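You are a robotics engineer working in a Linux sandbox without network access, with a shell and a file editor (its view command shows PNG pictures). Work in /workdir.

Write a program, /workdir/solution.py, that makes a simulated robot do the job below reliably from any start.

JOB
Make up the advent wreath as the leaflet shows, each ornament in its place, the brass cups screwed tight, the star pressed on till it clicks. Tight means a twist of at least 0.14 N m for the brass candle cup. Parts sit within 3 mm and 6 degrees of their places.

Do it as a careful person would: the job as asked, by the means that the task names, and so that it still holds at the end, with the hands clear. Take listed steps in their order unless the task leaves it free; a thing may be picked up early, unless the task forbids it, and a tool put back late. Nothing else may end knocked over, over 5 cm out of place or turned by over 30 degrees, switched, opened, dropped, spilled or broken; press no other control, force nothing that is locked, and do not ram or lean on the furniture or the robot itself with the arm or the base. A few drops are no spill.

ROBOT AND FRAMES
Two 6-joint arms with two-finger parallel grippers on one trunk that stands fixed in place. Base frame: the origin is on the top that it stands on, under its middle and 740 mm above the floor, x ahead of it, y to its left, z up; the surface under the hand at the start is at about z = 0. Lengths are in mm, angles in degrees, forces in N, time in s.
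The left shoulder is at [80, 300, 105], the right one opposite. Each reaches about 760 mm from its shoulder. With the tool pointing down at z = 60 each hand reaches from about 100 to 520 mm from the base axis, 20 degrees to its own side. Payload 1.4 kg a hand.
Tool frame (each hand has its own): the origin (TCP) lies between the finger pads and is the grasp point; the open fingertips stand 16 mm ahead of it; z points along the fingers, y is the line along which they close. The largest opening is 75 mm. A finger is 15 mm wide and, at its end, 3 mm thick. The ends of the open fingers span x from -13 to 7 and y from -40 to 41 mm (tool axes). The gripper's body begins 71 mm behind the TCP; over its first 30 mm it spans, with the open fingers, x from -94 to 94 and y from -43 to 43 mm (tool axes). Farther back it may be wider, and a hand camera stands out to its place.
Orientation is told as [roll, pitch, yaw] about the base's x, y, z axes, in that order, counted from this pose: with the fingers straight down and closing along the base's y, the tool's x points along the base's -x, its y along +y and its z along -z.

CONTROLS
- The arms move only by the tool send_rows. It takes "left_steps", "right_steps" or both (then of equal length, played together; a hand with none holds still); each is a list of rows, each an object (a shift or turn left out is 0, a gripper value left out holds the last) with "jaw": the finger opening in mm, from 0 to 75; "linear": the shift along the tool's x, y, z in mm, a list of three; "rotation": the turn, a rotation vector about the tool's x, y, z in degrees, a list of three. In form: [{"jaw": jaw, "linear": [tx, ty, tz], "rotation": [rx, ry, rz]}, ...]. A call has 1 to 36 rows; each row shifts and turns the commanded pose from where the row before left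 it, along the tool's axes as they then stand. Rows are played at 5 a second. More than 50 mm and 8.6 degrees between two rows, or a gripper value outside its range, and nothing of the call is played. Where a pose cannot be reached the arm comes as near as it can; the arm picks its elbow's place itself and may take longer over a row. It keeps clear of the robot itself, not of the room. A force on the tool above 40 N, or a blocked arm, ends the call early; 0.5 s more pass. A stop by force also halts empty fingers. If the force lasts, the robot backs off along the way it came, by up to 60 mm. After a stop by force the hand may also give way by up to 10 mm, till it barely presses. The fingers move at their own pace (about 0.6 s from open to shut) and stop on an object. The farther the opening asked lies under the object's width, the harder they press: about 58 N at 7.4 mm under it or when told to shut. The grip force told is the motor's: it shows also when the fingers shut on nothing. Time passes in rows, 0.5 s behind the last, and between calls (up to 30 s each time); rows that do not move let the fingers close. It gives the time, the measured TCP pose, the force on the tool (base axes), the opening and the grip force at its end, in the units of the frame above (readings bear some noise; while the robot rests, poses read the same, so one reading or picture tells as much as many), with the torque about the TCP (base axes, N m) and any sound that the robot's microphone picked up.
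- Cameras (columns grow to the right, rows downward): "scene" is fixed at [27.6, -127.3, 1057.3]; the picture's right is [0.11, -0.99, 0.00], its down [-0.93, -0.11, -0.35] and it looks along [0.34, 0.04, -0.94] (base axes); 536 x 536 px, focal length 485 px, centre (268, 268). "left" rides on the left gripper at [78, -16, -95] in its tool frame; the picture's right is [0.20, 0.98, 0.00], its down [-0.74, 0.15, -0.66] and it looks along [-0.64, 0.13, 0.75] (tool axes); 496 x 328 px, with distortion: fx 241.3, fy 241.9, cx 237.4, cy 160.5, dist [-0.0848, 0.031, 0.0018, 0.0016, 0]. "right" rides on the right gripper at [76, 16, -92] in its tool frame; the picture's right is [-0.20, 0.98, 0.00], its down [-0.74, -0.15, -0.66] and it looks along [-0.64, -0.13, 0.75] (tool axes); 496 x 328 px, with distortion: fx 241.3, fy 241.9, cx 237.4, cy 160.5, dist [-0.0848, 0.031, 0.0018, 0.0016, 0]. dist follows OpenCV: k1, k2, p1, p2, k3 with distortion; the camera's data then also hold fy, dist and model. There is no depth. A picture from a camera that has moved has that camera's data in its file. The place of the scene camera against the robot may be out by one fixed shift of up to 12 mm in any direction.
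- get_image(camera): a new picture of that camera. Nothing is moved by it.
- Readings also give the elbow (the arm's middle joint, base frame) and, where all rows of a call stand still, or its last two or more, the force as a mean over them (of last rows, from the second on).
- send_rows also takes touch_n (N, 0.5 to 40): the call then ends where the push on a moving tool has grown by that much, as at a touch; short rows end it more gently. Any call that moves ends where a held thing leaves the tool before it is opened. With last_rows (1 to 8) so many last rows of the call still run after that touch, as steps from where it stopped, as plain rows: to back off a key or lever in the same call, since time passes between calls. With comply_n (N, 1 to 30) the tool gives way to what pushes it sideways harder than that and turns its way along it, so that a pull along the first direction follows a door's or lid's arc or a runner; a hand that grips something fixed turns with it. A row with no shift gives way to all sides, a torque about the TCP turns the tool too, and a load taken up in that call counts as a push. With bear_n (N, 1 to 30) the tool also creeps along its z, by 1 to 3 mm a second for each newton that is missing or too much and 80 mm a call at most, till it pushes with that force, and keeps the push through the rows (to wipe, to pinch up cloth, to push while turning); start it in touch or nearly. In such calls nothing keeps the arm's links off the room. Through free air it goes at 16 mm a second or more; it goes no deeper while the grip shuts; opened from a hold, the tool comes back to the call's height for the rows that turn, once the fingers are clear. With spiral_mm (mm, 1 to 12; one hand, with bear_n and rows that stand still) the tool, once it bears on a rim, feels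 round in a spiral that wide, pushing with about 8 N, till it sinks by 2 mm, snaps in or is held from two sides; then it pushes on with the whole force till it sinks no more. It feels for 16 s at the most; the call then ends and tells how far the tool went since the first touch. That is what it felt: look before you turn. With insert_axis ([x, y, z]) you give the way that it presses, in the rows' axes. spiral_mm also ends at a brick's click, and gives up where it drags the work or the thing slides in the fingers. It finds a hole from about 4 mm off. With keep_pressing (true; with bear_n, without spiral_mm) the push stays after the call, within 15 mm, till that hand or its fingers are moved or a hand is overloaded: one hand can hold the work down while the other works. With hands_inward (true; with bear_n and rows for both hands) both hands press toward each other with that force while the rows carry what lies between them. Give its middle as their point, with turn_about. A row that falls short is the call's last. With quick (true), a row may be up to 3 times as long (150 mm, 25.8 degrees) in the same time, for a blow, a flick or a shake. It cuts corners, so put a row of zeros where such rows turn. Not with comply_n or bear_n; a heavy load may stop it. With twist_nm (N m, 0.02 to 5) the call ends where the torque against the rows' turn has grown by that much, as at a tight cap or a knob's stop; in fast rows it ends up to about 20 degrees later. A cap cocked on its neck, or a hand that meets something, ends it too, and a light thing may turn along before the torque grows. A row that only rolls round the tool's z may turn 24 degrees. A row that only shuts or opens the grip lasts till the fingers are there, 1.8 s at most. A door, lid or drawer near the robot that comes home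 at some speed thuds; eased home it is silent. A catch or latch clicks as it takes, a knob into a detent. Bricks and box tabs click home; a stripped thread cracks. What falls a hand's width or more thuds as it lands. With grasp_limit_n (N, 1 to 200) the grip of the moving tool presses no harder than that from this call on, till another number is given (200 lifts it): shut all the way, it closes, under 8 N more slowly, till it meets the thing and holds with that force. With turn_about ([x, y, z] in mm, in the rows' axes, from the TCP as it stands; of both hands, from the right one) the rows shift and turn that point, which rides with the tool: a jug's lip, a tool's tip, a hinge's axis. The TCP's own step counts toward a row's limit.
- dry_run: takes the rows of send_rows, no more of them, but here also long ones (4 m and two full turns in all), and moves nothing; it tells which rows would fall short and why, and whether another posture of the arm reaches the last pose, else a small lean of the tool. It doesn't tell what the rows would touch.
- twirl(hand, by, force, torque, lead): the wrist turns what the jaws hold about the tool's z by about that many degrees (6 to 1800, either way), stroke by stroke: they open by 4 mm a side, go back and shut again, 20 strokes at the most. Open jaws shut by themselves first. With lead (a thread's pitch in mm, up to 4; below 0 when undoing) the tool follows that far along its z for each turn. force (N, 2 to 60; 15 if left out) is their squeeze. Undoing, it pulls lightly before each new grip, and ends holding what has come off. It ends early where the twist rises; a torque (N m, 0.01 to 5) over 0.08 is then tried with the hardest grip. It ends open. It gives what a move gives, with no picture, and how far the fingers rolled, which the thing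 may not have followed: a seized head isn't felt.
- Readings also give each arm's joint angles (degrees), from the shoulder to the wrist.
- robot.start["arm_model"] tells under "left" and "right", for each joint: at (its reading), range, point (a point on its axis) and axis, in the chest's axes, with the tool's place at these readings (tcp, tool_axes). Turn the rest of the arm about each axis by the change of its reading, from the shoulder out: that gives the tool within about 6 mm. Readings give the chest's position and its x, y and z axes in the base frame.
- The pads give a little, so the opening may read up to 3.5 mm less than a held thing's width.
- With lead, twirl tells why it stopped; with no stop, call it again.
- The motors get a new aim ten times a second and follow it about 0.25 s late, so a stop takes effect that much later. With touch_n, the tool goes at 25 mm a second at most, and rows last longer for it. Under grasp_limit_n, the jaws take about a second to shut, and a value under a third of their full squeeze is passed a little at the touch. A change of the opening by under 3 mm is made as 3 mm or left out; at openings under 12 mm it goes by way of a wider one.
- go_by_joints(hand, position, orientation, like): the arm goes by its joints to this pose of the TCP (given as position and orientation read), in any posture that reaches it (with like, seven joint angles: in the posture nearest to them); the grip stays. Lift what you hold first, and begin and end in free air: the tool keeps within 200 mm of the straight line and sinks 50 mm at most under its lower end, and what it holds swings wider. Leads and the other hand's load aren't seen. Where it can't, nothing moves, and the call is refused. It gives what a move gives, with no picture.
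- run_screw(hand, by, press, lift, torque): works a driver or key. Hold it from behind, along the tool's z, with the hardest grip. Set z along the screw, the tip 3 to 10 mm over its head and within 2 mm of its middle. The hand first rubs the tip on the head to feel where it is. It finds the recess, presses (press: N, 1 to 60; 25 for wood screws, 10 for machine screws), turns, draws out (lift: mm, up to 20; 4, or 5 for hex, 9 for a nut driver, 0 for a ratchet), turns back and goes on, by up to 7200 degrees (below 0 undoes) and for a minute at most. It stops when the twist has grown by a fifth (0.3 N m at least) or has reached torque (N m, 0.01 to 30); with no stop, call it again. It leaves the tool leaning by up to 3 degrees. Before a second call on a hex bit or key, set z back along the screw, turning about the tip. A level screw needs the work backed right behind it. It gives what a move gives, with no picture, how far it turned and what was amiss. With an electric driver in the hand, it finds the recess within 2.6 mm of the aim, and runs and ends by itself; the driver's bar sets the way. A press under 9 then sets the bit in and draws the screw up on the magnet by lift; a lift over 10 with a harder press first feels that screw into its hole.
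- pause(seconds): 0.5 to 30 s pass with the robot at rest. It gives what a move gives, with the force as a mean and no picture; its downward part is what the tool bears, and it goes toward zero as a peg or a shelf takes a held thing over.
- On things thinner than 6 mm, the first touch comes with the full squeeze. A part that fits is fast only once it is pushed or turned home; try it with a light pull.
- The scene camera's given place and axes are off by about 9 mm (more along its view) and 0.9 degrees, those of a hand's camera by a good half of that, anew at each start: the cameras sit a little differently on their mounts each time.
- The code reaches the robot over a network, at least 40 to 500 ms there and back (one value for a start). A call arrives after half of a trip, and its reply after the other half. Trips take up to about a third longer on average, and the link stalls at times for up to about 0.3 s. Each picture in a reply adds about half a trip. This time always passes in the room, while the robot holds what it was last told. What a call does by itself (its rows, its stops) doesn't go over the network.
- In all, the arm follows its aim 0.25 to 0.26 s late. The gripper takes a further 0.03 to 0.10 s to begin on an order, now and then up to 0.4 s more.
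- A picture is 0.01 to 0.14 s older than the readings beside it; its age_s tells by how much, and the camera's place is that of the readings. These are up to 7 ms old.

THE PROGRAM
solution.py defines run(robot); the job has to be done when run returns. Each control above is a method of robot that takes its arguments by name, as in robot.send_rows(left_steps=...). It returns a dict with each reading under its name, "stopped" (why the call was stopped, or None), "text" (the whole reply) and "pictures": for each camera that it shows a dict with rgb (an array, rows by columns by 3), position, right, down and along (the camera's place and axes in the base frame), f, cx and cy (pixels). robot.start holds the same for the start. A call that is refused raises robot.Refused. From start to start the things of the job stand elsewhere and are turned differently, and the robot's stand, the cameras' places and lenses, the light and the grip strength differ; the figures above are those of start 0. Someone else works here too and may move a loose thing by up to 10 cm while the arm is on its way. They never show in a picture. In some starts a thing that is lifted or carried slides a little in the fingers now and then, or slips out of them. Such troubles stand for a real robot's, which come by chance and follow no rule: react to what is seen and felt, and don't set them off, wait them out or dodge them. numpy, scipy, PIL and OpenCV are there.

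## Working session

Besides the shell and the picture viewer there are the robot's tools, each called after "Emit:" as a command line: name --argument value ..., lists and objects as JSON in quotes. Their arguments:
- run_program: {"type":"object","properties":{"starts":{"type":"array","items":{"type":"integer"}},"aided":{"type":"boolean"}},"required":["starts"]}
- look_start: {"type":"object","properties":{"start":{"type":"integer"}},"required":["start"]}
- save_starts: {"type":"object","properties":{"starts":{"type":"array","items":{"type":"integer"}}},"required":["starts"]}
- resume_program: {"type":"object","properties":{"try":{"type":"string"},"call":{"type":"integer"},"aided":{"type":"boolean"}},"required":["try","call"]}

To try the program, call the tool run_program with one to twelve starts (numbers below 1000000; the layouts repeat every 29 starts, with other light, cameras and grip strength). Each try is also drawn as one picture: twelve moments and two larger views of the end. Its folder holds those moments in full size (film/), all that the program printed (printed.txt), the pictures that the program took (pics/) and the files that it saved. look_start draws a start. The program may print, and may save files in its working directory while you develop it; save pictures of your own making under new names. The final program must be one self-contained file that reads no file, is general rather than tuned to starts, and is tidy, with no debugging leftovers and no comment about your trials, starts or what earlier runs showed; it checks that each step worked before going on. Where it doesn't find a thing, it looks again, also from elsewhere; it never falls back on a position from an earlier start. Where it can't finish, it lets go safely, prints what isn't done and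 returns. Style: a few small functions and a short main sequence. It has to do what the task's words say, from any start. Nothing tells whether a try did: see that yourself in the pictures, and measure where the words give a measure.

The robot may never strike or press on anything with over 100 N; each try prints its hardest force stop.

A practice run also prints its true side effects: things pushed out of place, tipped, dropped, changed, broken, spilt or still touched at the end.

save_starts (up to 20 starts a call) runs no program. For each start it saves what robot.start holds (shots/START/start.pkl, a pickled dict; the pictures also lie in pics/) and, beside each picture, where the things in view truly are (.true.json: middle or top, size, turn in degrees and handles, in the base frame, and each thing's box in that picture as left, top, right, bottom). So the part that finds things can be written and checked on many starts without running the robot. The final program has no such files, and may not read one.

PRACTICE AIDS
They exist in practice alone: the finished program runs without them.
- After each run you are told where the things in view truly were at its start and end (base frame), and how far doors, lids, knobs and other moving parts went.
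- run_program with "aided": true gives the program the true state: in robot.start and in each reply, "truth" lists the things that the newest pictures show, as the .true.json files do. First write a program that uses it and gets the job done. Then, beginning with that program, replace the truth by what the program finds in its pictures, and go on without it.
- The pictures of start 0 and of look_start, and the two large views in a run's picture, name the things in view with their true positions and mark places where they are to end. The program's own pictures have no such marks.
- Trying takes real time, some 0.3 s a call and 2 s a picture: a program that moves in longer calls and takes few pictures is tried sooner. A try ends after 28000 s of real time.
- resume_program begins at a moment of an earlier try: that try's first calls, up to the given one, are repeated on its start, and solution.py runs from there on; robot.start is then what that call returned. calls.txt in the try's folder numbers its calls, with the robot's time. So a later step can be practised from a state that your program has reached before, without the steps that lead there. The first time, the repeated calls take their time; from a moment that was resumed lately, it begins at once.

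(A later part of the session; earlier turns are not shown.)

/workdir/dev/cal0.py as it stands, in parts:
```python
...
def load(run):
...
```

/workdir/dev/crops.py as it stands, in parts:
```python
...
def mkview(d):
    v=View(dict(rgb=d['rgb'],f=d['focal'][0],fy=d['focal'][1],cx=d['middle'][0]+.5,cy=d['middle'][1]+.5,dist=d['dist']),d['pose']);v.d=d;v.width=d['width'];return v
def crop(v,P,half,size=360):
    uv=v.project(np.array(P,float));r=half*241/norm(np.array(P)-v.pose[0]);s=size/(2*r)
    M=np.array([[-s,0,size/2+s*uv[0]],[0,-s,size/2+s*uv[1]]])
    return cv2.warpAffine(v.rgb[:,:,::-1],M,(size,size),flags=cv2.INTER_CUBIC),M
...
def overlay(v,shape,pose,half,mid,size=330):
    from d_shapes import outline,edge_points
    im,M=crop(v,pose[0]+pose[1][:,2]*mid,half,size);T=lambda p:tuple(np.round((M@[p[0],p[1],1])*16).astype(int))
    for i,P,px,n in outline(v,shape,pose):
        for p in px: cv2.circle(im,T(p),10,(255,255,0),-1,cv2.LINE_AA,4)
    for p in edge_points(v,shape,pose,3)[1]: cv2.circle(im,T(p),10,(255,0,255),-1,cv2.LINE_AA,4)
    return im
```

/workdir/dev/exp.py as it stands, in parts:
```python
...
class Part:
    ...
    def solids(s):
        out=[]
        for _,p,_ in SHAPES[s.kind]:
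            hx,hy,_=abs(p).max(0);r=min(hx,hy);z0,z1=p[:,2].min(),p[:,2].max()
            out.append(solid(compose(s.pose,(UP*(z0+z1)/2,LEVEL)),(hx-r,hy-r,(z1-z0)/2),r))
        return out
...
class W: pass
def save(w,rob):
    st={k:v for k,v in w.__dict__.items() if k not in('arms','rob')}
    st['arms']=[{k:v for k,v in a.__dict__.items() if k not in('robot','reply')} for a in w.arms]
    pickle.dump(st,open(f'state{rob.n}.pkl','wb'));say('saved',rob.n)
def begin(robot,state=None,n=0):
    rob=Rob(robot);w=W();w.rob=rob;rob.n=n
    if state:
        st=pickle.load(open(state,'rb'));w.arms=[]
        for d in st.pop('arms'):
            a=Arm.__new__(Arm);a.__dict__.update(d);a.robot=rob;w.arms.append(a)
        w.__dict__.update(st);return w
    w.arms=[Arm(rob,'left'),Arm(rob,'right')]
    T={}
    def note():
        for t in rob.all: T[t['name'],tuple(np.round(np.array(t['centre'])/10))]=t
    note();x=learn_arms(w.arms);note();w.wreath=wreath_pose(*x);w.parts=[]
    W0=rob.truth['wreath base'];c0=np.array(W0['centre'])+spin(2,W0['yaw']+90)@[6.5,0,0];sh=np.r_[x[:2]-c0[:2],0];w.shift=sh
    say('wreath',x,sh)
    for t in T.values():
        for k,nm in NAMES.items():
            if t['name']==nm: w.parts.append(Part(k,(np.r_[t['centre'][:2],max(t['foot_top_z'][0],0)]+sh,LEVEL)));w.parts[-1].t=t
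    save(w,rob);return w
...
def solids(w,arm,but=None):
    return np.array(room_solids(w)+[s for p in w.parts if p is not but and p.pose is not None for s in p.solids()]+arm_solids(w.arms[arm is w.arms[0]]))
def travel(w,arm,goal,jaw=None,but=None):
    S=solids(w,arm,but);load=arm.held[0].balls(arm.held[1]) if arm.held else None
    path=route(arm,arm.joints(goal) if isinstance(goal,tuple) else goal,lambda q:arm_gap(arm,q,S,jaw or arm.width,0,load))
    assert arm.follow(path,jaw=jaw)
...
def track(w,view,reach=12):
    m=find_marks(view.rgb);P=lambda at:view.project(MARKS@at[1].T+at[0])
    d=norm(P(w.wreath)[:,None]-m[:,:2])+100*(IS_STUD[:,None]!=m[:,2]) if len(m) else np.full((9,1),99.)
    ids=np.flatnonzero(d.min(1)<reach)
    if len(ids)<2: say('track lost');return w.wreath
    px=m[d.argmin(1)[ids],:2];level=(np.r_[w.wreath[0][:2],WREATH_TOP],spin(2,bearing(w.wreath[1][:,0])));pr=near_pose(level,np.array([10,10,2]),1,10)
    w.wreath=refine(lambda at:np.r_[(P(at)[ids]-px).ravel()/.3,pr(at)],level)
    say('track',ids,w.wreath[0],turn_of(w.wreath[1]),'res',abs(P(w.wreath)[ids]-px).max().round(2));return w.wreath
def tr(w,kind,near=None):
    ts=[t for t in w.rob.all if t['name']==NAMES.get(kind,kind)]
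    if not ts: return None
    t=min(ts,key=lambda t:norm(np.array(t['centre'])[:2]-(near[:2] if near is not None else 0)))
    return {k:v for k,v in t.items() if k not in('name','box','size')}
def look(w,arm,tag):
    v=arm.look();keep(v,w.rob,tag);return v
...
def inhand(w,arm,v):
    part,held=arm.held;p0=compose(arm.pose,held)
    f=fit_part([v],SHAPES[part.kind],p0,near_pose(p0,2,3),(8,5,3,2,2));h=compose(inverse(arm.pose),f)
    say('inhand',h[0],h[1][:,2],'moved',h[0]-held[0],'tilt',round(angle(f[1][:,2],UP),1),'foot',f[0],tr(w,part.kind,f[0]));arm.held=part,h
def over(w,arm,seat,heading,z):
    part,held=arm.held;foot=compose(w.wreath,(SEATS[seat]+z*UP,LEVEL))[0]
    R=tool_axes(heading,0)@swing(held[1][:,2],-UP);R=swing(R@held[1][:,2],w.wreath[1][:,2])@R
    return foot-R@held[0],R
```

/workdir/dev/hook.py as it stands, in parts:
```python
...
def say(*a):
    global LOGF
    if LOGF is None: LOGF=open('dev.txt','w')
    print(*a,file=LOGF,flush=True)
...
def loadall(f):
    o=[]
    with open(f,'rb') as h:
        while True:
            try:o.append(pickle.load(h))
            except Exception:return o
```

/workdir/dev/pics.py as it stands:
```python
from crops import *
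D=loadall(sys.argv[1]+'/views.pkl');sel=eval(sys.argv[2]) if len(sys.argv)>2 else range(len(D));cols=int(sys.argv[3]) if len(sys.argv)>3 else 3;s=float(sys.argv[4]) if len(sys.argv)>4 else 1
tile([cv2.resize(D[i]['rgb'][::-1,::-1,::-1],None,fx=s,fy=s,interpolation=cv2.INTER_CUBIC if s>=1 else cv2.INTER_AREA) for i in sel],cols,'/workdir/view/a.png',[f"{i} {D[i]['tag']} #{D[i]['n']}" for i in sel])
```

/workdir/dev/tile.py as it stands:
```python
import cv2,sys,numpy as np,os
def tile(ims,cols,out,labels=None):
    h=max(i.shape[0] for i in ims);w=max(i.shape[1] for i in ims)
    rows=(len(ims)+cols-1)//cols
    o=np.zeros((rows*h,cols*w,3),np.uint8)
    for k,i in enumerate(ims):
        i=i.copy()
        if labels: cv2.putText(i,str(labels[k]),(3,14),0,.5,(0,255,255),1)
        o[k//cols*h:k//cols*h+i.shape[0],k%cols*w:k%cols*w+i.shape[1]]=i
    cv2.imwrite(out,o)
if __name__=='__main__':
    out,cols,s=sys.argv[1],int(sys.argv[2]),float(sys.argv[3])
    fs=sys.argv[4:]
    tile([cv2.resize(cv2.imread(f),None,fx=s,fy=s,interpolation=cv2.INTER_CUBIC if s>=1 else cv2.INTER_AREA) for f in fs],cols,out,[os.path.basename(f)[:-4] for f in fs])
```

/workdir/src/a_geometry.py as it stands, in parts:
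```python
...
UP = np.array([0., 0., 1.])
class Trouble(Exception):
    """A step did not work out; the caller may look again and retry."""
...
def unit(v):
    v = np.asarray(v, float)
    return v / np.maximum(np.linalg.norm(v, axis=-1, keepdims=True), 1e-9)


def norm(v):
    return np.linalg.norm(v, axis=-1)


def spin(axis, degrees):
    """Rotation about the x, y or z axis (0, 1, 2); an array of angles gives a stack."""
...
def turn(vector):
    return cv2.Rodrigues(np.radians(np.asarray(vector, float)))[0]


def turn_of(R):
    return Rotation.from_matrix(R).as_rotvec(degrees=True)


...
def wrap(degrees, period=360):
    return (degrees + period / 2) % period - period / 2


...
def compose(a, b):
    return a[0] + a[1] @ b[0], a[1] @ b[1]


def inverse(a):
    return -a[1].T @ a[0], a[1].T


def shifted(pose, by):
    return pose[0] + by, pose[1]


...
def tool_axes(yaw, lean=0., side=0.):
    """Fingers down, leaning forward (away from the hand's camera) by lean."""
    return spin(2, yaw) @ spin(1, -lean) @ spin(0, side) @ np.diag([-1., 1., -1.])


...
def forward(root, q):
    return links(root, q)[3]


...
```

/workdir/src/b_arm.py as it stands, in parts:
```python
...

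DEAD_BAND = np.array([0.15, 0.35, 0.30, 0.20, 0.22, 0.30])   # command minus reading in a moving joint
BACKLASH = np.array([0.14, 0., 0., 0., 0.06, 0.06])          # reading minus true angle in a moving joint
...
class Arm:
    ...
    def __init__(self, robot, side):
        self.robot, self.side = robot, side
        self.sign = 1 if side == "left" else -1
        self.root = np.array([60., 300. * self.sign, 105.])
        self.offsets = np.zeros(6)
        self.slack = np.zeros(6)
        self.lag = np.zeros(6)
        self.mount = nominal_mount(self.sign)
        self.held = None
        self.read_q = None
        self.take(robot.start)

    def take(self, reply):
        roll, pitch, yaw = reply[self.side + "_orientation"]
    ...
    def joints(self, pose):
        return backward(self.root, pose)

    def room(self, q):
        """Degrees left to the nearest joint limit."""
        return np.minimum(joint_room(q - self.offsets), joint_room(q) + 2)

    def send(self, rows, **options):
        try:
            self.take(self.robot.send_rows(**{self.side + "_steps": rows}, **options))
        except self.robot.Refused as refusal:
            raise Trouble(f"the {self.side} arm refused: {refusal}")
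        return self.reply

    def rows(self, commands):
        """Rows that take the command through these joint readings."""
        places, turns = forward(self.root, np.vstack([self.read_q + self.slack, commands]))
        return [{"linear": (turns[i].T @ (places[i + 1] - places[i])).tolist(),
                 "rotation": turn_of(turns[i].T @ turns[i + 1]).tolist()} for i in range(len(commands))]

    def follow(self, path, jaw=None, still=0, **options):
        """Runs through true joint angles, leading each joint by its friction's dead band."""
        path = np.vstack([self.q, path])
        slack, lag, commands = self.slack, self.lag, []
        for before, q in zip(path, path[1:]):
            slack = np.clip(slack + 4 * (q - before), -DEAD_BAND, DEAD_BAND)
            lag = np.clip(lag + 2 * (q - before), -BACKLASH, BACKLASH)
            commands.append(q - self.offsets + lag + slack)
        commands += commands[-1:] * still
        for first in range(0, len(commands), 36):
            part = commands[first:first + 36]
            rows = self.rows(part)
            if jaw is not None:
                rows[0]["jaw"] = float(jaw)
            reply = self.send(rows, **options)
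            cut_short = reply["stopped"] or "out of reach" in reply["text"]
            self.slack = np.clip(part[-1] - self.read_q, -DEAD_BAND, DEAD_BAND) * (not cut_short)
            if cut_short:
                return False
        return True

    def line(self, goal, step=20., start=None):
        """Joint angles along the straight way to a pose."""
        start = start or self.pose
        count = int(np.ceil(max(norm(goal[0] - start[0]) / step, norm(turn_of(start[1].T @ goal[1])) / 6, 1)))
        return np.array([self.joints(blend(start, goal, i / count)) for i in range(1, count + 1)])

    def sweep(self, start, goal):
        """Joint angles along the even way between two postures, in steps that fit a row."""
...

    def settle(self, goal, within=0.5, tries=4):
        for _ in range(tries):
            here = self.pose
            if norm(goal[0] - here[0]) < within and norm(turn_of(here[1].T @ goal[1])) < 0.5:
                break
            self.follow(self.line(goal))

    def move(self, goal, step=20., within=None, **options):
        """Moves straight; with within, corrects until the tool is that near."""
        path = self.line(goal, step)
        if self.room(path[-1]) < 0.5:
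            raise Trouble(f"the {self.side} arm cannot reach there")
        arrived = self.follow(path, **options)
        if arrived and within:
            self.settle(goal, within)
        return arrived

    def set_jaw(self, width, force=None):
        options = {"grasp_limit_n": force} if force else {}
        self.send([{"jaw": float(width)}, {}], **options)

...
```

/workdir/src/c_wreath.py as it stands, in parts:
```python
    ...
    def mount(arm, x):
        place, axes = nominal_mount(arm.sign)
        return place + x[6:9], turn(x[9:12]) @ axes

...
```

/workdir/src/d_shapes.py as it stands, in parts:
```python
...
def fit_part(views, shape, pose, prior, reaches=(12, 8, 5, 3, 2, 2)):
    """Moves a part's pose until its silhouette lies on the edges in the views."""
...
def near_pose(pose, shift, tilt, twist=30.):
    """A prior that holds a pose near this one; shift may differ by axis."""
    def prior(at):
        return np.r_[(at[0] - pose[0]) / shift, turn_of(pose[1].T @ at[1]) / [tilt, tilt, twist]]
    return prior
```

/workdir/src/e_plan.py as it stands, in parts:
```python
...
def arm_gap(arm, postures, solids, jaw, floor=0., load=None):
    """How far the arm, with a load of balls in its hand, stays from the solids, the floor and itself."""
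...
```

```bash
cd /workdir; python - <<'E'
s=open('src/b_arm.py').read()
s=s.replace("DEAD_BAND = np.array([0.15, 0.35, 0.30, 0.20, 0.22, 0.30])","DEAD_BAND = np.array([0.21, 0.48, 0.50, 0.35, 0.36, 0.31])")
s=s.replace("""        self.slack = np.zeros(6)
""","""        self.sag = np.zeros(6)
""").replace("""        self.take(robot.start)
""","""        self.take(robot.start)
        self.command = forward(self.root, self.read_q)
""")
old=s[s.index('    def send('):s.index('    def line(')]
new='''    def send(self, rows, **options):
        """Plays rows and keeps track of the commanded pose. Tells whether they ran to their end."""
        try:
            self.take(self.robot.send_rows(**{self.side + "_steps": rows}, **options))
        except self.robot.Refused as refusal:
            raise Trouble(f"the {self.side} arm refused: {refusal}")
        whole = not (self.reply["stopped"] or "out of reach" in self.reply["text"])
        for row in rows:
            self.command = compose(self.command, (row.get("linear", np.zeros(3)), turn(row.get("rotation", [0, 0, 0]))))
        if not whole or "bear_n" in options or "comply_n" in options:
            self.command = forward(self.root, self.read_q)
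        return whole

    def rows(self, commands):
        """Rows that take the command through these joint angles, rounded as the robot rounds them."""
        rows, command = [], self.command
        for pose in zip(*forward(self.root, np.array(commands))):
            shift, rotation = compose(inverse(command), pose)
            rows.append({"linear": shift.round(1).tolist(), "rotation": turn_of(rotation).round(2).tolist()})
            command = compose(command, (rows[-1]["linear"], turn(rows[-1]["rotation"])))
        return rows

    def follow(self, path, jaw=None, still=0, free=True, **options):
        """Runs through true joint angles, leading each joint by its friction's dead band."""
        path = np.vstack([self.q, path])
        slack, lag, commands = self.joints(self.command) - self.sag - self.read_q, self.lag, []
        for before, q in zip(path, path[1:]):
            slack = np.clip(slack + 4 * (q - before), -DEAD_BAND, DEAD_BAND)
            lag = np.clip(lag + 2 * (q - before), -BACKLASH, BACKLASH)
            commands.append(q - self.offsets + lag + slack + self.sag)
        commands += commands[-1:] * still
        for first in range(0, len(commands), 36):
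            rows = self.rows(commands[first:first + 36])
            if jaw is not None:
                rows[0]["jaw"] = float(jaw)
            if not self.send(rows, **options):
                return False
        if free:
            self.sag += 0.25 * np.clip(path[-1] - self.q, -1.5, 1.5)
        return True

'''
s=s.replace(old,new)
old=s[s.index('    def settle('):s.index('    def move(')]
new='''    def run_up(self, goal, rise=8.):
        """Joint angles that go up and come down to a pose with every joint sliding: small steps only stick."""
        q = self.joints(goal)
        start = self.joints(shifted(goal, rise * UP)) + [0.4, 0, 0, 0, 0.6, 0.6]
        return np.vstack([self.sweep(self.q, start), np.linspace(start, q, 4)])

    def settle(self, goal, within=1., tries=3):
        for _ in range(tries):
            if norm((goal[0] - self.pose[0]) * [1, 1, 0.6]) < within:
                break
            self.follow(self.run_up(goal))

'''
s=s.replace(old,new)
open('src/b_arm.py','w').write(s)
s=open('dev/exp.py').read()
s=s.replace("w.arms.append(a)","w.arms.append(a)\n            if not hasattr(a,'sag'): a.sag=np.zeros(6);a.command=forward(a.root,a.read_q+a.slack)")
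open('dev/exp.py','w').write(s)
E
cat > solution.py <<'E'
import sys;sys.path.insert(0,'/workdir/dev')
from exp import *
def run(robot):
    w=begin(robot,'/workdir/runs/007_start21/state57.pkl',57);L,R=w.arms;rob=w.rob;seat=3;h=w.h
    def foot(): return compose(inverse(w.wreath),compose(L.pose,L.held[1]))[0]-SEATS[seat]
    for off in([0,0],[1,0],[0,1],[-1,0],[0,-1],[2,0],[0,2],[-2,0],[0,-2]):
        off=np.r_[off,0]
        L.follow(L.run_up(shifted(over(w,L,seat,h,9),off)));f0=foot()
        L.follow(L.run_up(shifted(over(w,L,seat,h,-2),off),18),free=False);say(off,'above',f0,'down',foot(),L.reply['left_ft_force'])
    L.follow(L.run_up(shifted(over(w,L,seat,h,8),[2,2,0])))
    rob.verbose=True
    L.send([{}]*3,bear_n=6,spiral_mm=4);say(foot(),L.reply['text'][-400:]);v=look(w,L,'on');track(w,v);inhand(w,L,v);save(w,rob)
    r=rob.twirl(hand='left',by=360,force=15,torque=0.2,lead=1.5);L.take(r);say(r['text'][-200:]);v=look(w,L,'on');track(w,v);say(tr(w,'cup',L.pose[0]),tr(w,'wreath base'))
    save(w,rob)
E
```

```text
(no output)
```

Emit:
resume_program --try "007_start21" --call 57 --aided true

```text
start 21: the program ran to its end; ended at 152 s after 23 calls; force stops 0; side effects: wreath cup0 is still touched; picture: runs/010_start21/film.png
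truly, at the start (base frame, mm): wreath base middle [295.0, 43.0, 21.0], turned -90.0 degrees; red advent candle middle [355.0, 385.0, 58.0], turned -90.0 degrees; red advent candle middle [355.0, 335.0, 58.0], turned -90.0 degrees; red advent candle middle [355.0, 285.0, 58.0], turned -90.0 degrees; red advent candle middle [355.0, 235.0, 58.0], turned -90.0 degrees; pink rose pick middle [268.0, -260.0, 33.0], turned -92.0 degrees; gold bauble pick middle [473.0, -294.0, 28.0], turned 161.0 degrees; pine cone pick middle [335.0, -402.0, 31.0], turned 93.0 degrees; blue bauble pick middle [419.0, -282.0, 28.0], turned -17.0 degrees; tall wooden fir middle [445.0, -196.0, 57.0], turned -70.0 degrees; brass candle cup middle [264.0, 418.0, 23.0], turned -171.0 degrees; brass candle cup middle [179.0, 294.0, 15.0], turned 17.0 degrees; brass candle cup middle [191.0, 412.0, 15.0], turned -9.0 degrees; brass candle cup middle [434.0, 321.0, 15.0], turned -19.0 degrees; tree star middle [441.0, -125.0, 6.0], turned -88.0 degrees; candle board middle [315.0, 310.0, 13.0], turned -90.0 degrees
truly, at the end (base frame, mm): wreath base middle [295.0, 43.0, 21.0], turned -90.0 degrees; red advent candle middle [355.0, 385.0, 58.0], turned -90.0 degrees; red advent candle middle [355.0, 335.0, 58.0], turned -90.0 degrees; red advent candle middle [355.0, 285.0, 58.0], turned -90.0 degrees; red advent candle middle [355.0, 235.0, 58.0], turned -90.0 degrees; pink rose pick middle [268.0, -260.0, 33.0], turned -92.0 degrees; gold bauble pick middle [473.0, -294.0, 28.0], turned 161.0 degrees; pine cone pick middle [335.0, -402.0, 31.0], turned 93.0 degrees; blue bauble pick middle [419.0, -282.0, 28.0], turned -17.0 degrees; tall wooden fir middle [445.0, -196.0, 57.0],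 turned -70.0 degrees; brass candle cup middle [240.0, 88.0, 53.0], turned -42.0 degrees; brass candle cup middle [179.0, 294.0, 15.0], turned 17.0 degrees; brass candle cup middle [191.0, 412.0, 15.0], turned -9.0 degrees; brass candle cup middle [434.0, 321.0, 15.0], turned -19.0 degrees; tree star middle [441.0, -125.0, 6.0], turned -88.0 degrees; candle board middle [315.0, 310.0, 13.0], turned -90.0 degrees
```

```bash
cd /workdir/dev; cat ../runs/010_start21/dev.txt | cut -c1-700; python pics.py ../runs/010_start21 "range(2)" 2 1.5
```

```text
[0 0 0] above [-1.36  1.1   7.07] down [-0.23  0.02  4.96] [1.8, -3.1, 8.7]
[1 0 0] above [0.23 0.52 7.65] down [ 1.06 -1.41  2.24] [1.9, -1.1, 5.8]
[0 1 0] above [-0.29  0.6   7.66] down [-0.11  1.33  4.96] [0.9, 0.3, 7.4]
[-1  0  0] above [-1.3   0.88  8.57] down [-0.86  0.37  4.87] [3.0, -0.9, 9.0]
[ 0 -1  0] above [-0.75 -0.25  7.15] down [-0.22 -0.58  4.95] [3.2, -0.3, 9.2]
[2 0 0] above [ 1.2  -0.21  8.75] down [ 1.69 -1.01  4.65] [3.1, -2.3, 7.5]
[0 2 0] above [-0.7   1.59  9.17] down [-0.83  1.86  4.48] [2.1, -1.1, 8.1]
[-2  0  0] above [-3.24  1.22  6.97] down [-2.23 -1.36  4.66] [2.3, -2.0, 7.6]
[ 0 -2  0] above [-0.61 -2.54  8.74] down [ 0.36 -2.21  1.93] [1.6, 1.7, 3.5]
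   # 77 send_rows {'bear_n': 6, 'spiral_mm': 4} [253.8, 95.3, 69.6] f [0.4, -1.4, 6.9] t [-0.01, 0.03, 0.0] w 25.5 26.2 {'the left tool went since the first touch': [-0.1, -0.4, 0.0]}
[2.15 2.   4.65] ue: [-0.03, -0.03, 0.03]
right_grip_width: 75.0
right_gripper_force: 0.0
right_joint angles: [-0.6, -12.3, 0.0, 88.6, 72.4, 90.9, -0.4]
right_elbow: [24.0, -300.0, 363.0]
left joints allow a turn about the tool's z of: [120.0, -130.0]
the left tool went since the first touch: [-0.1, -0.4, 0.0]
chest position: [0.2, -0.0, 105.1]
chest axes: [[1.0, 0.0, 0.0001], [0.0, 1.0, 0.0], [-0.0001, 0.0, 1.0]]
track [2 4 5 7 8] [303.06  39.51  34.23] [-0.24  0.31 -0.21] res 0.12
inhand [-1.41  0.16 28.98] [-0.05  0.01 -1.  ] moved [-0.09 -0.01 -0.19] tilt 0.7 foot [253.02  93.97  39.92] {'centre': [252.0, 98.0, 56.0], 'yaw': 95.0, 'tilt': 1, 'foot_top_z': [41.0, 72.0]}
saved 78
   # 79 twirl {'hand': 'left', 'by': 360, 'force': 15, 'torque': 0.2, 'lead': 1.5} [249.2, 82.4, 72.5] f [1.7, -2.4, 1.0] t [-0.01, 0.04, 0.0] w 25.6 14.4 {'stopped': 'the arm has no room for the strokes', 'fingers rolled': 103.0, 'strokes': 5}
: [24.0, -300.0, 363.0]
chest position: [0.2, -0.0, 105.1]
chest axes: [[1.0, 0.0, 0.0], [0.0, 1.0, 0.0], [0.0, 0.0, 1.0]]
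fingers rolled: 103.0
strokes: 5
stopped: the arm has no room for the strokes
track [4 5 6 8] [302.33  38.09  35.36] [-0.07  0.15 -0.44] res 0.17
{'centre': [240.0, 88.0, 53.0], 'yaw': -42.0, 'tilt': 25, 'foot_top_z': [28.0, 78.0]} {'centre': [295.0, 43.0, 21.0], 'yaw': -90.0, 'tilt': 0, 'foot_top_z': [0.0, 41.0]}
saved 80
```

View /workdir/view/a.png

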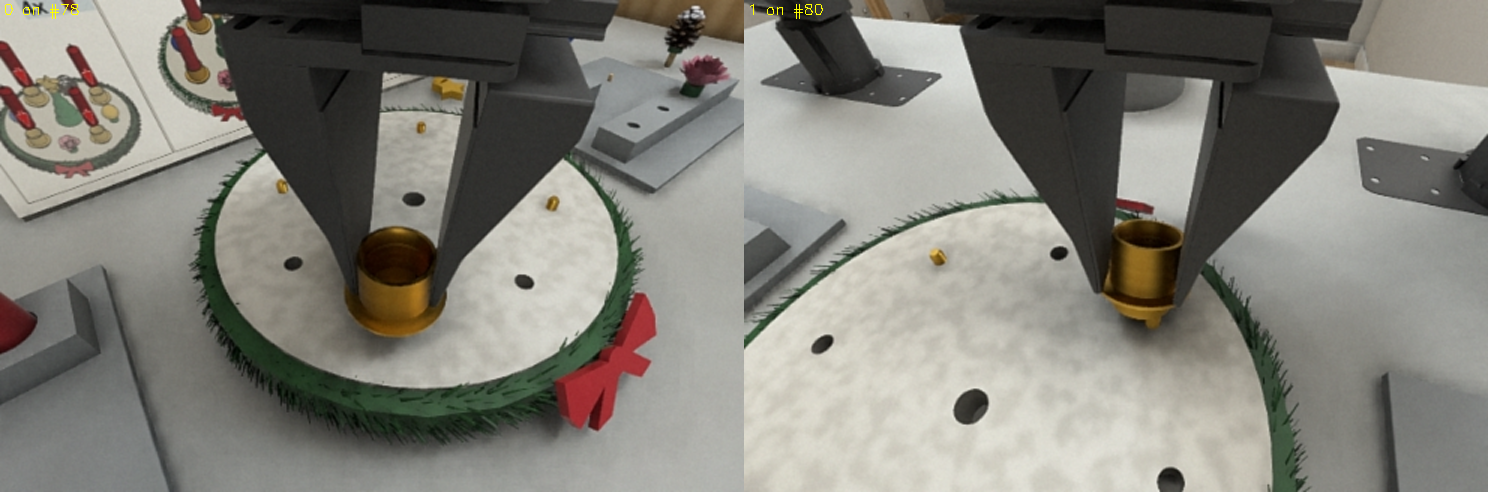

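```bash
cd /workdir; cat > solution.py <<'E'
import sys;sys.path.insert(0,'/workdir/dev')
from exp import *
def run(robot):
    w=begin(robot,'/workdir/runs/007_start21/state57.pkl',57);L,R=w.arms;rob=w.rob;seat=3;h=w.h
    def foot(): return compose(inverse(w.wreath),compose(L.pose,L.held[1]))[0]-SEATS[seat]
    def rep(tag):
        v=look(w,L,tag);r=L.reply;say(tag,'foot',foot(),'f',r['left_ft_force'],r['left_ft_torque'],'w',L.width,'roll %.0f'%L.q[5],tr(w,'cup',L.pose[0]),tr(w,'wreath base')['centre'],tr(w,'wreath base')['yaw'],r['stopped'],[ (k,x) for k,x in r.items() if 'sound' in k or 'hear' in k])
    off=np.array([.7,-1.8,0]);h+=100
    L.follow(L.run_up(shifted(over(w,L,seat,h-100,20),off)))
    L.move(shifted(over(w,L,seat,h,20),off))
    for k in range(5):
        L.follow(L.run_up(shifted(over(w,L,seat,h,9),off)));say(foot());look(w,L,'above')
        L.follow(L.run_up(shifted(over(w,L,seat,h,-3),off),18),free=False);rep('down')
        if foot()[2]<3.5:break
        off=np.r_[spin(2,h+50)[:2,:2]@[.7,-1.8],0]+np.r_[np.random.default_rng(k).normal(0,.5,2),0]*(k>0)
    else: return
    save(w,rob)
    f=foot();off=np.r_[f[:2],0]
    for k in range(4):
        L.follow([L.joints(shifted(over(w,L,seat,a,-3),off)) for a in np.linspace(h,h-50,9)[1:]],free=False);h-=50;rep('turned')
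    save(w,rob)
    L.set_jaw(36);rep('open')
E
```

```text
(no output)
```

Emit:
resume_program --try "007_start21" --call 57 --aided true

```text
start 21: the program ran to its end; ended at 96 s after 22 calls; force stops 0; side effects: wreath cup0 is still touched; picture: runs/011_start21/film.png
truly, at the start (base frame, mm): wreath base middle [295.0, 43.0, 21.0], turned -90.0 degrees; red advent candle middle [355.0, 385.0, 58.0], turned -90.0 degrees; red advent candle middle [355.0, 335.0, 58.0], turned -90.0 degrees; red advent candle middle [355.0, 285.0, 58.0], turned -90.0 degrees; red advent candle middle [355.0, 235.0, 58.0], turned -90.0 degrees; pink rose pick middle [268.0, -260.0, 33.0], turned -92.0 degrees; gold bauble pick middle [473.0, -294.0, 28.0], turned 161.0 degrees; pine cone pick middle [335.0, -402.0, 31.0], turned 93.0 degrees; blue bauble pick middle [419.0, -282.0, 28.0], turned -17.0 degrees; tall wooden fir middle [445.0, -196.0, 57.0], turned -70.0 degrees; brass candle cup middle [264.0, 418.0, 23.0], turned -171.0 degrees; brass candle cup middle [179.0, 294.0, 15.0], turned 17.0 degrees; brass candle cup middle [191.0, 412.0, 15.0], turned -9.0 degrees; brass candle cup middle [434.0, 321.0, 15.0], turned -19.0 degrees; tree star middle [441.0, -125.0, 6.0], turned -88.0 degrees; candle board middle [315.0, 310.0, 13.0], turned -90.0 degrees
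truly, at the end (base frame, mm): wreath base middle [295.0, 43.0, 21.0], turned -90.0 degrees; red advent candle middle [355.0, 385.0, 58.0], turned -90.0 degrees; red advent candle middle [355.0, 335.0, 58.0], turned -90.0 degrees; red advent candle middle [355.0, 285.0, 58.0], turned -90.0 degrees; red advent candle middle [355.0, 235.0, 58.0], turned -90.0 degrees; pink rose pick middle [268.0, -260.0, 33.0], turned -92.0 degrees; gold bauble pick middle [473.0, -294.0, 28.0], turned 161.0 degrees; pine cone pick middle [335.0, -402.0, 31.0], turned 93.0 degrees; blue bauble pick middle [419.0, -282.0, 28.0], turned -17.0 degrees; tall wooden fir middle [445.0, -196.0, 57.0], turned -70.0 degrees; brass candle cup middle [255.0, 93.0, 56.0], turned -164.0 degrees; brass candle cup middle [179.0, 294.0, 15.0], turned 17.0 degrees; brass candle cup middle [191.0, 412.0, 15.0], turned -9.0 degrees; brass candle cup middle [434.0, 321.0, 15.0], turned -19.0 degrees; tree star middle [441.0, -125.0, 6.0], turned -88.0 degrees; candle board middle [315.0, 310.0, 13.0], turned -90.0 degrees
```

```bash
cd /workdir/dev; cat ../runs/011_start21/dev.txt | cut -c1-400
```

```text
[ 0.28 -0.4   7.8 ]
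down foot [-0.02 -1.46  4.46] f [4.1, 0.2, 7.7] [0.17, 0.04, 0.01] w 25.5 roll -90 {'centre': [253.0, 92.0, 56.0], 'yaw': -164.0, 'tilt': 1, 'foot_top_z': [41.0, 71.0]} [295.0, 43.0, 21.0] -90.0 None []
[-0.16  0.97  7.48]
down foot [1.27 1.09 4.28] f [3.5, -0.1, 8.1] [0.08, 0.08, -0.06] w 25.5 roll -90 {'centre': [254.0, 95.0, 56.0], 'yaw': -163.0, 'tilt': 1, 'foot_top_z': [41.0, 71.0]} [295.0, 43.0, 21.0] -90.0 None []
[0.83 1.84 8.28]
down foot [1.87 1.28 4.28] f [2.5, -0.6, 9.9] [0.17, 0.04, 0.01] w 25.5 roll -90 {'centre': [255.0, 96.0, 56.0], 'yaw': -164.0, 'tilt': 1, 'foot_top_z': [41.0, 72.0]} [295.0, 43.0, 21.0] -90.0 None []
[1.64 2.08 7.98]
down foot [2.01 0.96 4.17] f [1.3, 0.0, 7.0] [0.08, 0.0, -0.07] w 25.5 roll -89 {'centre': [254.0, 94.0, 56.0], 'yaw': -164.0, 'tilt': 1, 'foot_top_z': [41.0, 71.0]} [295.0, 43.0, 21.0] -90.0 None []
[3.09 0.54 8.76]
down foot [ 3.04 -0.69  4.05] f [1.2, 1.4, 7.1] [0.07, 0.0, 0.0] w 25.5 roll -90 {'centre': [255.0, 93.0, 56.0], 'yaw': -164.0, 'tilt': 1, 'foot_top_z': [41.0, 71.0]} [295.0, 43.0, 21.0] -90.0 None []
```

```bash
cd /workdir/dev; cat > an0.py <<'E'
from exp import *
from crops import *
import hook
hook.LOGF=sys.stdout
st=pickle.load(open('../runs/007_start21/state57.pkl','rb'));held=st['arms'][0]['held'][1];w=W();w.wreath=st['wreath']
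ims=[]
for d in loadall('../runs/007_start21/views.pkl')[4:7]+loadall('../runs/010_start21/views.pkl')[:1]+loadall('../runs/011_start21/views.pkl')[1::2]:
    v=mkview(d);track(w,v,20);p0=compose(d['tool'],held);f=fit_part([v],SHAPES['cup'],p0,near_pose(p0,2,3),(8,5,3,2,2))
    t=min([t for t in d['truth'] if 'cup' in t['name']],key=lambda t:norm(np.array(t['centre'])-f[0]))
    print('    in hand',compose(inverse(d['tool']),f)[0],'rel stud',compose(inverse(w.wreath),f)[0]-SEATS[3],f[1][:,2],t['centre'],t['foot_top_z'])
    ims.append(overlay(v,SHAPES['cup'],f,26,14,480))
tile(ims[:1]+ims[3:5]+ims[-1:],4,'/workdir/view/a.png')
E
python an0.py
```

```text
track [1 2 4 5 7] [302.69  39.2   34.82] [-0.12  0.25 -0.36] res 0.13
    in hand [-1.07  0.17 29.07] rel stud [ 1.77  1.24 38.42] [ 0.01 -0.02  1.  ] [252.0, 97.0, 89.0] [73.0, 104.0]
track [1 2 4 5 7 8] [302.82  39.41  35.1 ] [-0.1   0.07 -0.34] res 0.17
    in hand [-1.43  0.24 29.17] rel stud [ 0.19 -0.16 13.37] [-0.    0.01  1.  ] [250.0, 96.0, 64.0] [48.0, 79.0]
track [2 4 5 7 8] [302.41  39.1   34.53] [-0.17  0.31 -0.42] res 0.15
    in hand [-1.16  0.14 29.09] rel stud [-1.52  2.57  5.88] [ 0.01 -0.01  1.  ] [249.0, 98.0, 56.0] [41.0, 71.0]
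track [2 4 5 7 8] [303.06  39.51  34.23] [-0.24  0.31 -0.21] res 0.12
    in hand [-1.41  0.16 28.98] rel stud [2.06 1.93 5.65] [ 0.   -0.01  1.  ] [252.0, 98.0, 56.0] [41.0, 72.0]
track [0 1 4 8] [300.85  39.06  33.78] [ 0.4   0.41 -0.65] res 0.17
    in hand [-1.45  0.5  29.29] rel stud [ 1.48 -1.01  4.94] [ 0.03 -0.    1.  ] [253.0, 92.0, 56.0] [41.0, 71.0]
track [0 1 8] [299.65  38.57  34.42] [ 0.51  0.61 -0.63] res 0.04
    in hand [-1.68  0.8  29.21] rel stud [3.86 2.43 3.91] [ 0.04 -0.03  1.  ] [254.0, 95.0, 56.0] [41.0, 71.0]
track [0 1 8] [299.6   38.2   34.66] [ 0.44  0.75 -0.63] res 0.06
    in hand [-1.69  0.83 29.18] rel stud [4.49 3.02 3.65] [ 0.04 -0.03  1.  ] [255.0, 96.0, 56.0] [41.0, 72.0]
track [0 1 8] [300.87  39.15  34.27] [ 0.4   0.6  -0.41] res 0.04
    in hand [-1.76  0.77 29.01] rel stud [3.67 1.93 4.28] [ 0.03 -0.03  1.  ] [254.0, 94.0, 56.0] [41.0, 71.0]
track [0 1 4 8] [301.5   39.17  33.71] [ 0.48  0.46 -0.5 ] res 0.18
    in hand [-1.66  0.67 28.89] rel stud [4.02 0.05 4.89] [ 0.03 -0.02  1.  ] [255.0, 93.0, 56.0] [41.0, 71.0]
```

View /workdir/view/a.png

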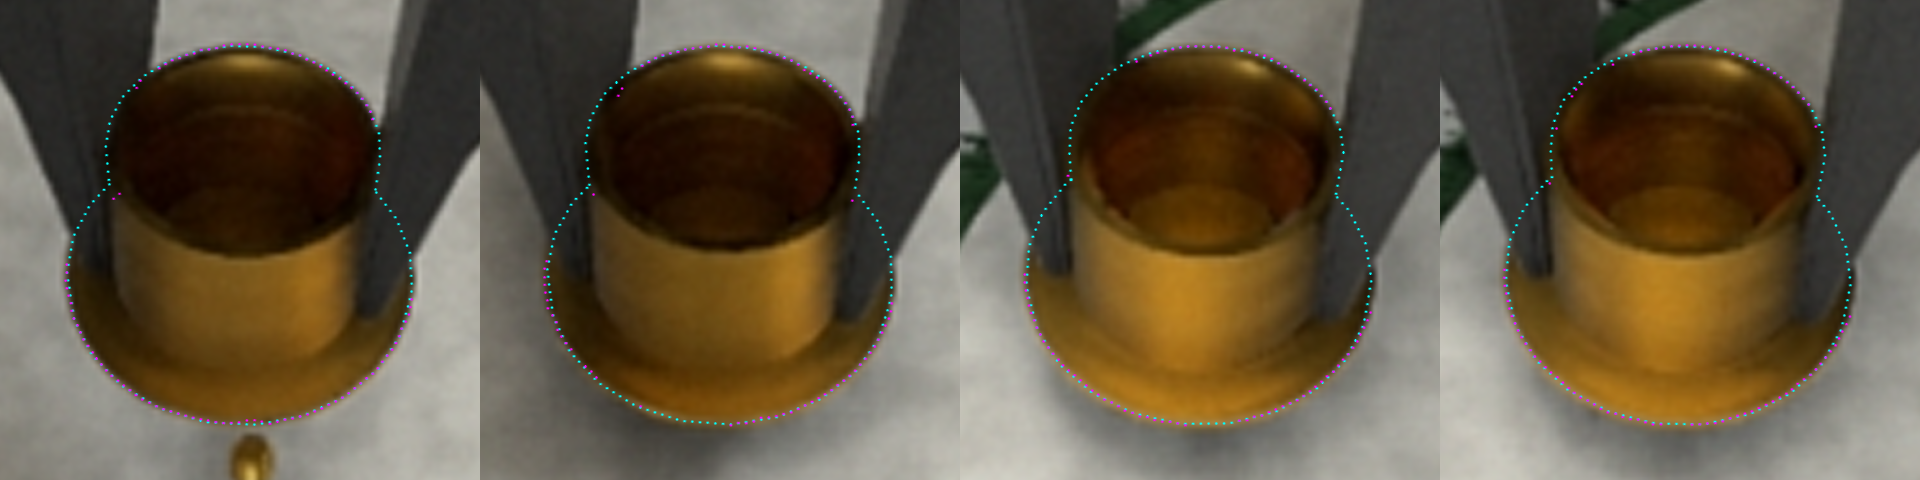

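```bash
cd /workdir; cat > solution.py <<'E'
import sys;sys.path.insert(0,'/workdir/dev')
from exp import *
def run(robot):
    w=begin(robot,'/workdir/runs/007_start21/state34.pkl',34);L,R=w.arms;rob=w.rob
    P={p.kind:p for p in w.parts};cups=[p for p in w.parts if p.kind=='cup']
    P['cup']=max(cups,key=lambda p:p.pose[0][0])
    for a,k,mid,leans in[(L,'cup',14,(50,35,10)),(R,'fir',25,(50,40)),(R,'fir',95,(50,30)),(R,'gold',25,(50,)),(R,'cone',30,(50,30)),(R,'rose',30,(45,)),(R,'star',6,(-15,0,25,45))]:
        p=P[k];S=solids(w,a)
        for lean in leans:
            c=[]
            for h in range(-180,180,10):
                for dist in(115,135,155,175):
                    for up in (0,8,16,24):
                        ax=tool_axes(h,lean);ray=spin(1,-up)@unit([-.62,.12*a.sign,.78]);ray=spin(1,2*up)@ray if False else ray
                        ray=spin(1,up)@unit([-.62,.12*a.sign,.78])
                        c.append((p.pose[0]+mid*UP-ax@(ray*dist+a.mount[0]),ax,dist,up,h))
            T=(np.array([x[0] for x in c]),np.array([x[1] for x in c]));q=a.joints(T);ok=np.flatnonzero(a.room(q)>3)
            if not len(ok): continue
            g=np.concatenate([arm_gap(a,q[i],S,75) for i in np.array_split(ok,10) if len(i)]);ok=ok[g>14]
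            done=[]
            for i in sorted(ok,key=lambda i:c[i][2]+3*c[i][3]):
                if any(abs(wrap(c[i][4]-h))<50 for h in done) or len(done)==2: continue
                try: travel(w,a,q[i],75)
                except Trouble: continue
                a.follow([q[i]]);done.append(c[i][4]);look(w,a,k);say(k,lean,c[i][2:])
    travel(w,R,HOME)
E
```

```text
(no output)
```

Emit:
resume_program --try "007_start21" --call 34 --aided true

```text
start 21: the program ran to its end; ended at 214 s after 88 calls; force stops 0; side effects: none; picture: runs/012_start21/film.png
truly, at the start (base frame, mm): wreath base middle [295.0, 43.0, 21.0], turned -90.0 degrees; red advent candle middle [355.0, 385.0, 58.0], turned -90.0 degrees; red advent candle middle [355.0, 335.0, 58.0], turned -90.0 degrees; red advent candle middle [355.0, 285.0, 58.0], turned -90.0 degrees; red advent candle middle [355.0, 235.0, 58.0], turned -90.0 degrees; pink rose pick middle [268.0, -260.0, 33.0], turned -92.0 degrees; gold bauble pick middle [473.0, -294.0, 28.0], turned 161.0 degrees; pine cone pick middle [335.0, -402.0, 31.0], turned 93.0 degrees; blue bauble pick middle [419.0, -282.0, 28.0], turned -17.0 degrees; tall wooden fir middle [445.0, -196.0, 57.0], turned -70.0 degrees; brass candle cup middle [264.0, 418.0, 23.0], turned -171.0 degrees; brass candle cup middle [179.0, 294.0, 15.0], turned 17.0 degrees; brass candle cup middle [191.0, 412.0, 15.0], turned -9.0 degrees; brass candle cup middle [434.0, 321.0, 15.0], turned -19.0 degrees; tree star middle [441.0, -125.0, 6.0], turned -88.0 degrees; candle board middle [315.0, 310.0, 13.0], turned -90.0 degrees
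truly, at the end (base frame, mm): wreath base middle [295.0, 43.0, 21.0], turned -90.0 degrees; red advent candle middle [355.0, 385.0, 58.0], turned -90.0 degrees; red advent candle middle [355.0, 335.0, 58.0], turned -90.0 degrees; red advent candle middle [355.0, 285.0, 58.0], turned -90.0 degrees; pink rose pick middle [271.0, -261.0, 33.0], turned -92.0 degrees; gold bauble pick middle [473.0, -294.0, 28.0], turned 161.0 degrees; pine cone pick middle [335.0, -402.0, 31.0], turned 93.0 degrees; blue bauble pick middle [419.0, -282.0, 28.0], turned -17.0 degrees; tall wooden fir middle [445.0, -196.0, 57.0], turned -70.0 degrees; brass candle cup middle [264.0, 418.0, 23.0], turned -171.0 degrees; brass candle cup middle [191.0, 412.0, 15.0], turned -9.0 degrees; brass candle cup middle [434.0, 321.0, 15.0], turned -19.0 degrees; tree star middle [441.0, -125.0, 6.0], turned -88.0 degrees; candle board middle [315.0, 310.0, 13.0], turned -90.0 degrees; trimmings board middle [314.0, -236.0, 13.0], turned -91.0 degrees; advent wreath leaflet middle [583.0, 30.0, 133.0], turned -90.0 degrees
```

```bash
cd /workdir/dev; cat ../runs/012_start21/dev.txt | cut -c1-200 | tr '\n' ';'; cat > cr1.py <<'E'
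from exp import *
from crops import *
st=pickle.load(open('../runs/007_start21/state34.pkl','rb'));P={p.kind:p for p in st['parts']};P['cup']=max([p for p in st['parts'] if p.kind=='cup'],key=lambda p:p.pose[0][0])
D=loadall('../runs/012_start21/views.pkl')
if __name__=='__main__':
    ims=[]
    for d in D:
        p=P[d['tag']];s=p.t['size'];ims.append(crop(mkview(d),p.pose[0]+UP*(s[2]/2 if d['tag']!='star' else 6),max(s)*.6+8,280)[0])
    tile(ims,7,'/workdir/view/a.png',[f"{i} {d['tag']}" for i,d in enumerate(D)])
E
python cr1.py
```

```text
cup 50 (155, 24, 90);cup 35 (155, 16, 0);cup 35 (155, 16, 90);cup 10 (155, 0, -10);cup 10 (115, 16, 70);fir 50 (115, 16, 0);fir 50 (175, 8, 70);fir 40 (175, 0, 0);fir 40 (135, 16, 70);fir 50 (115, 0, -70);fir 50 (115, 0, -20);fir 30 (115, 0, -80);fir 30 (115, 0, -30);gold 50 (115, 8, -30);gold 50 (115, 8, 20);cone 50 (115, 8, -90);cone 50 (115, 8, -30);cone 30 (115, 0, -90);cone 30 (115, 0, -40);rose 45 (115, 0, -60);rose 45 (115, 0, -10);star -15 (175, 0, 90);star -15 (155, 8, 140);star 0 (175, 0, 80);star 0 (155, 8, 140);star 25 (175, 0, -60);star 25 (175, 0, -10);star 45 (175, 8, 10);star 45 (155, 24, -60);
```

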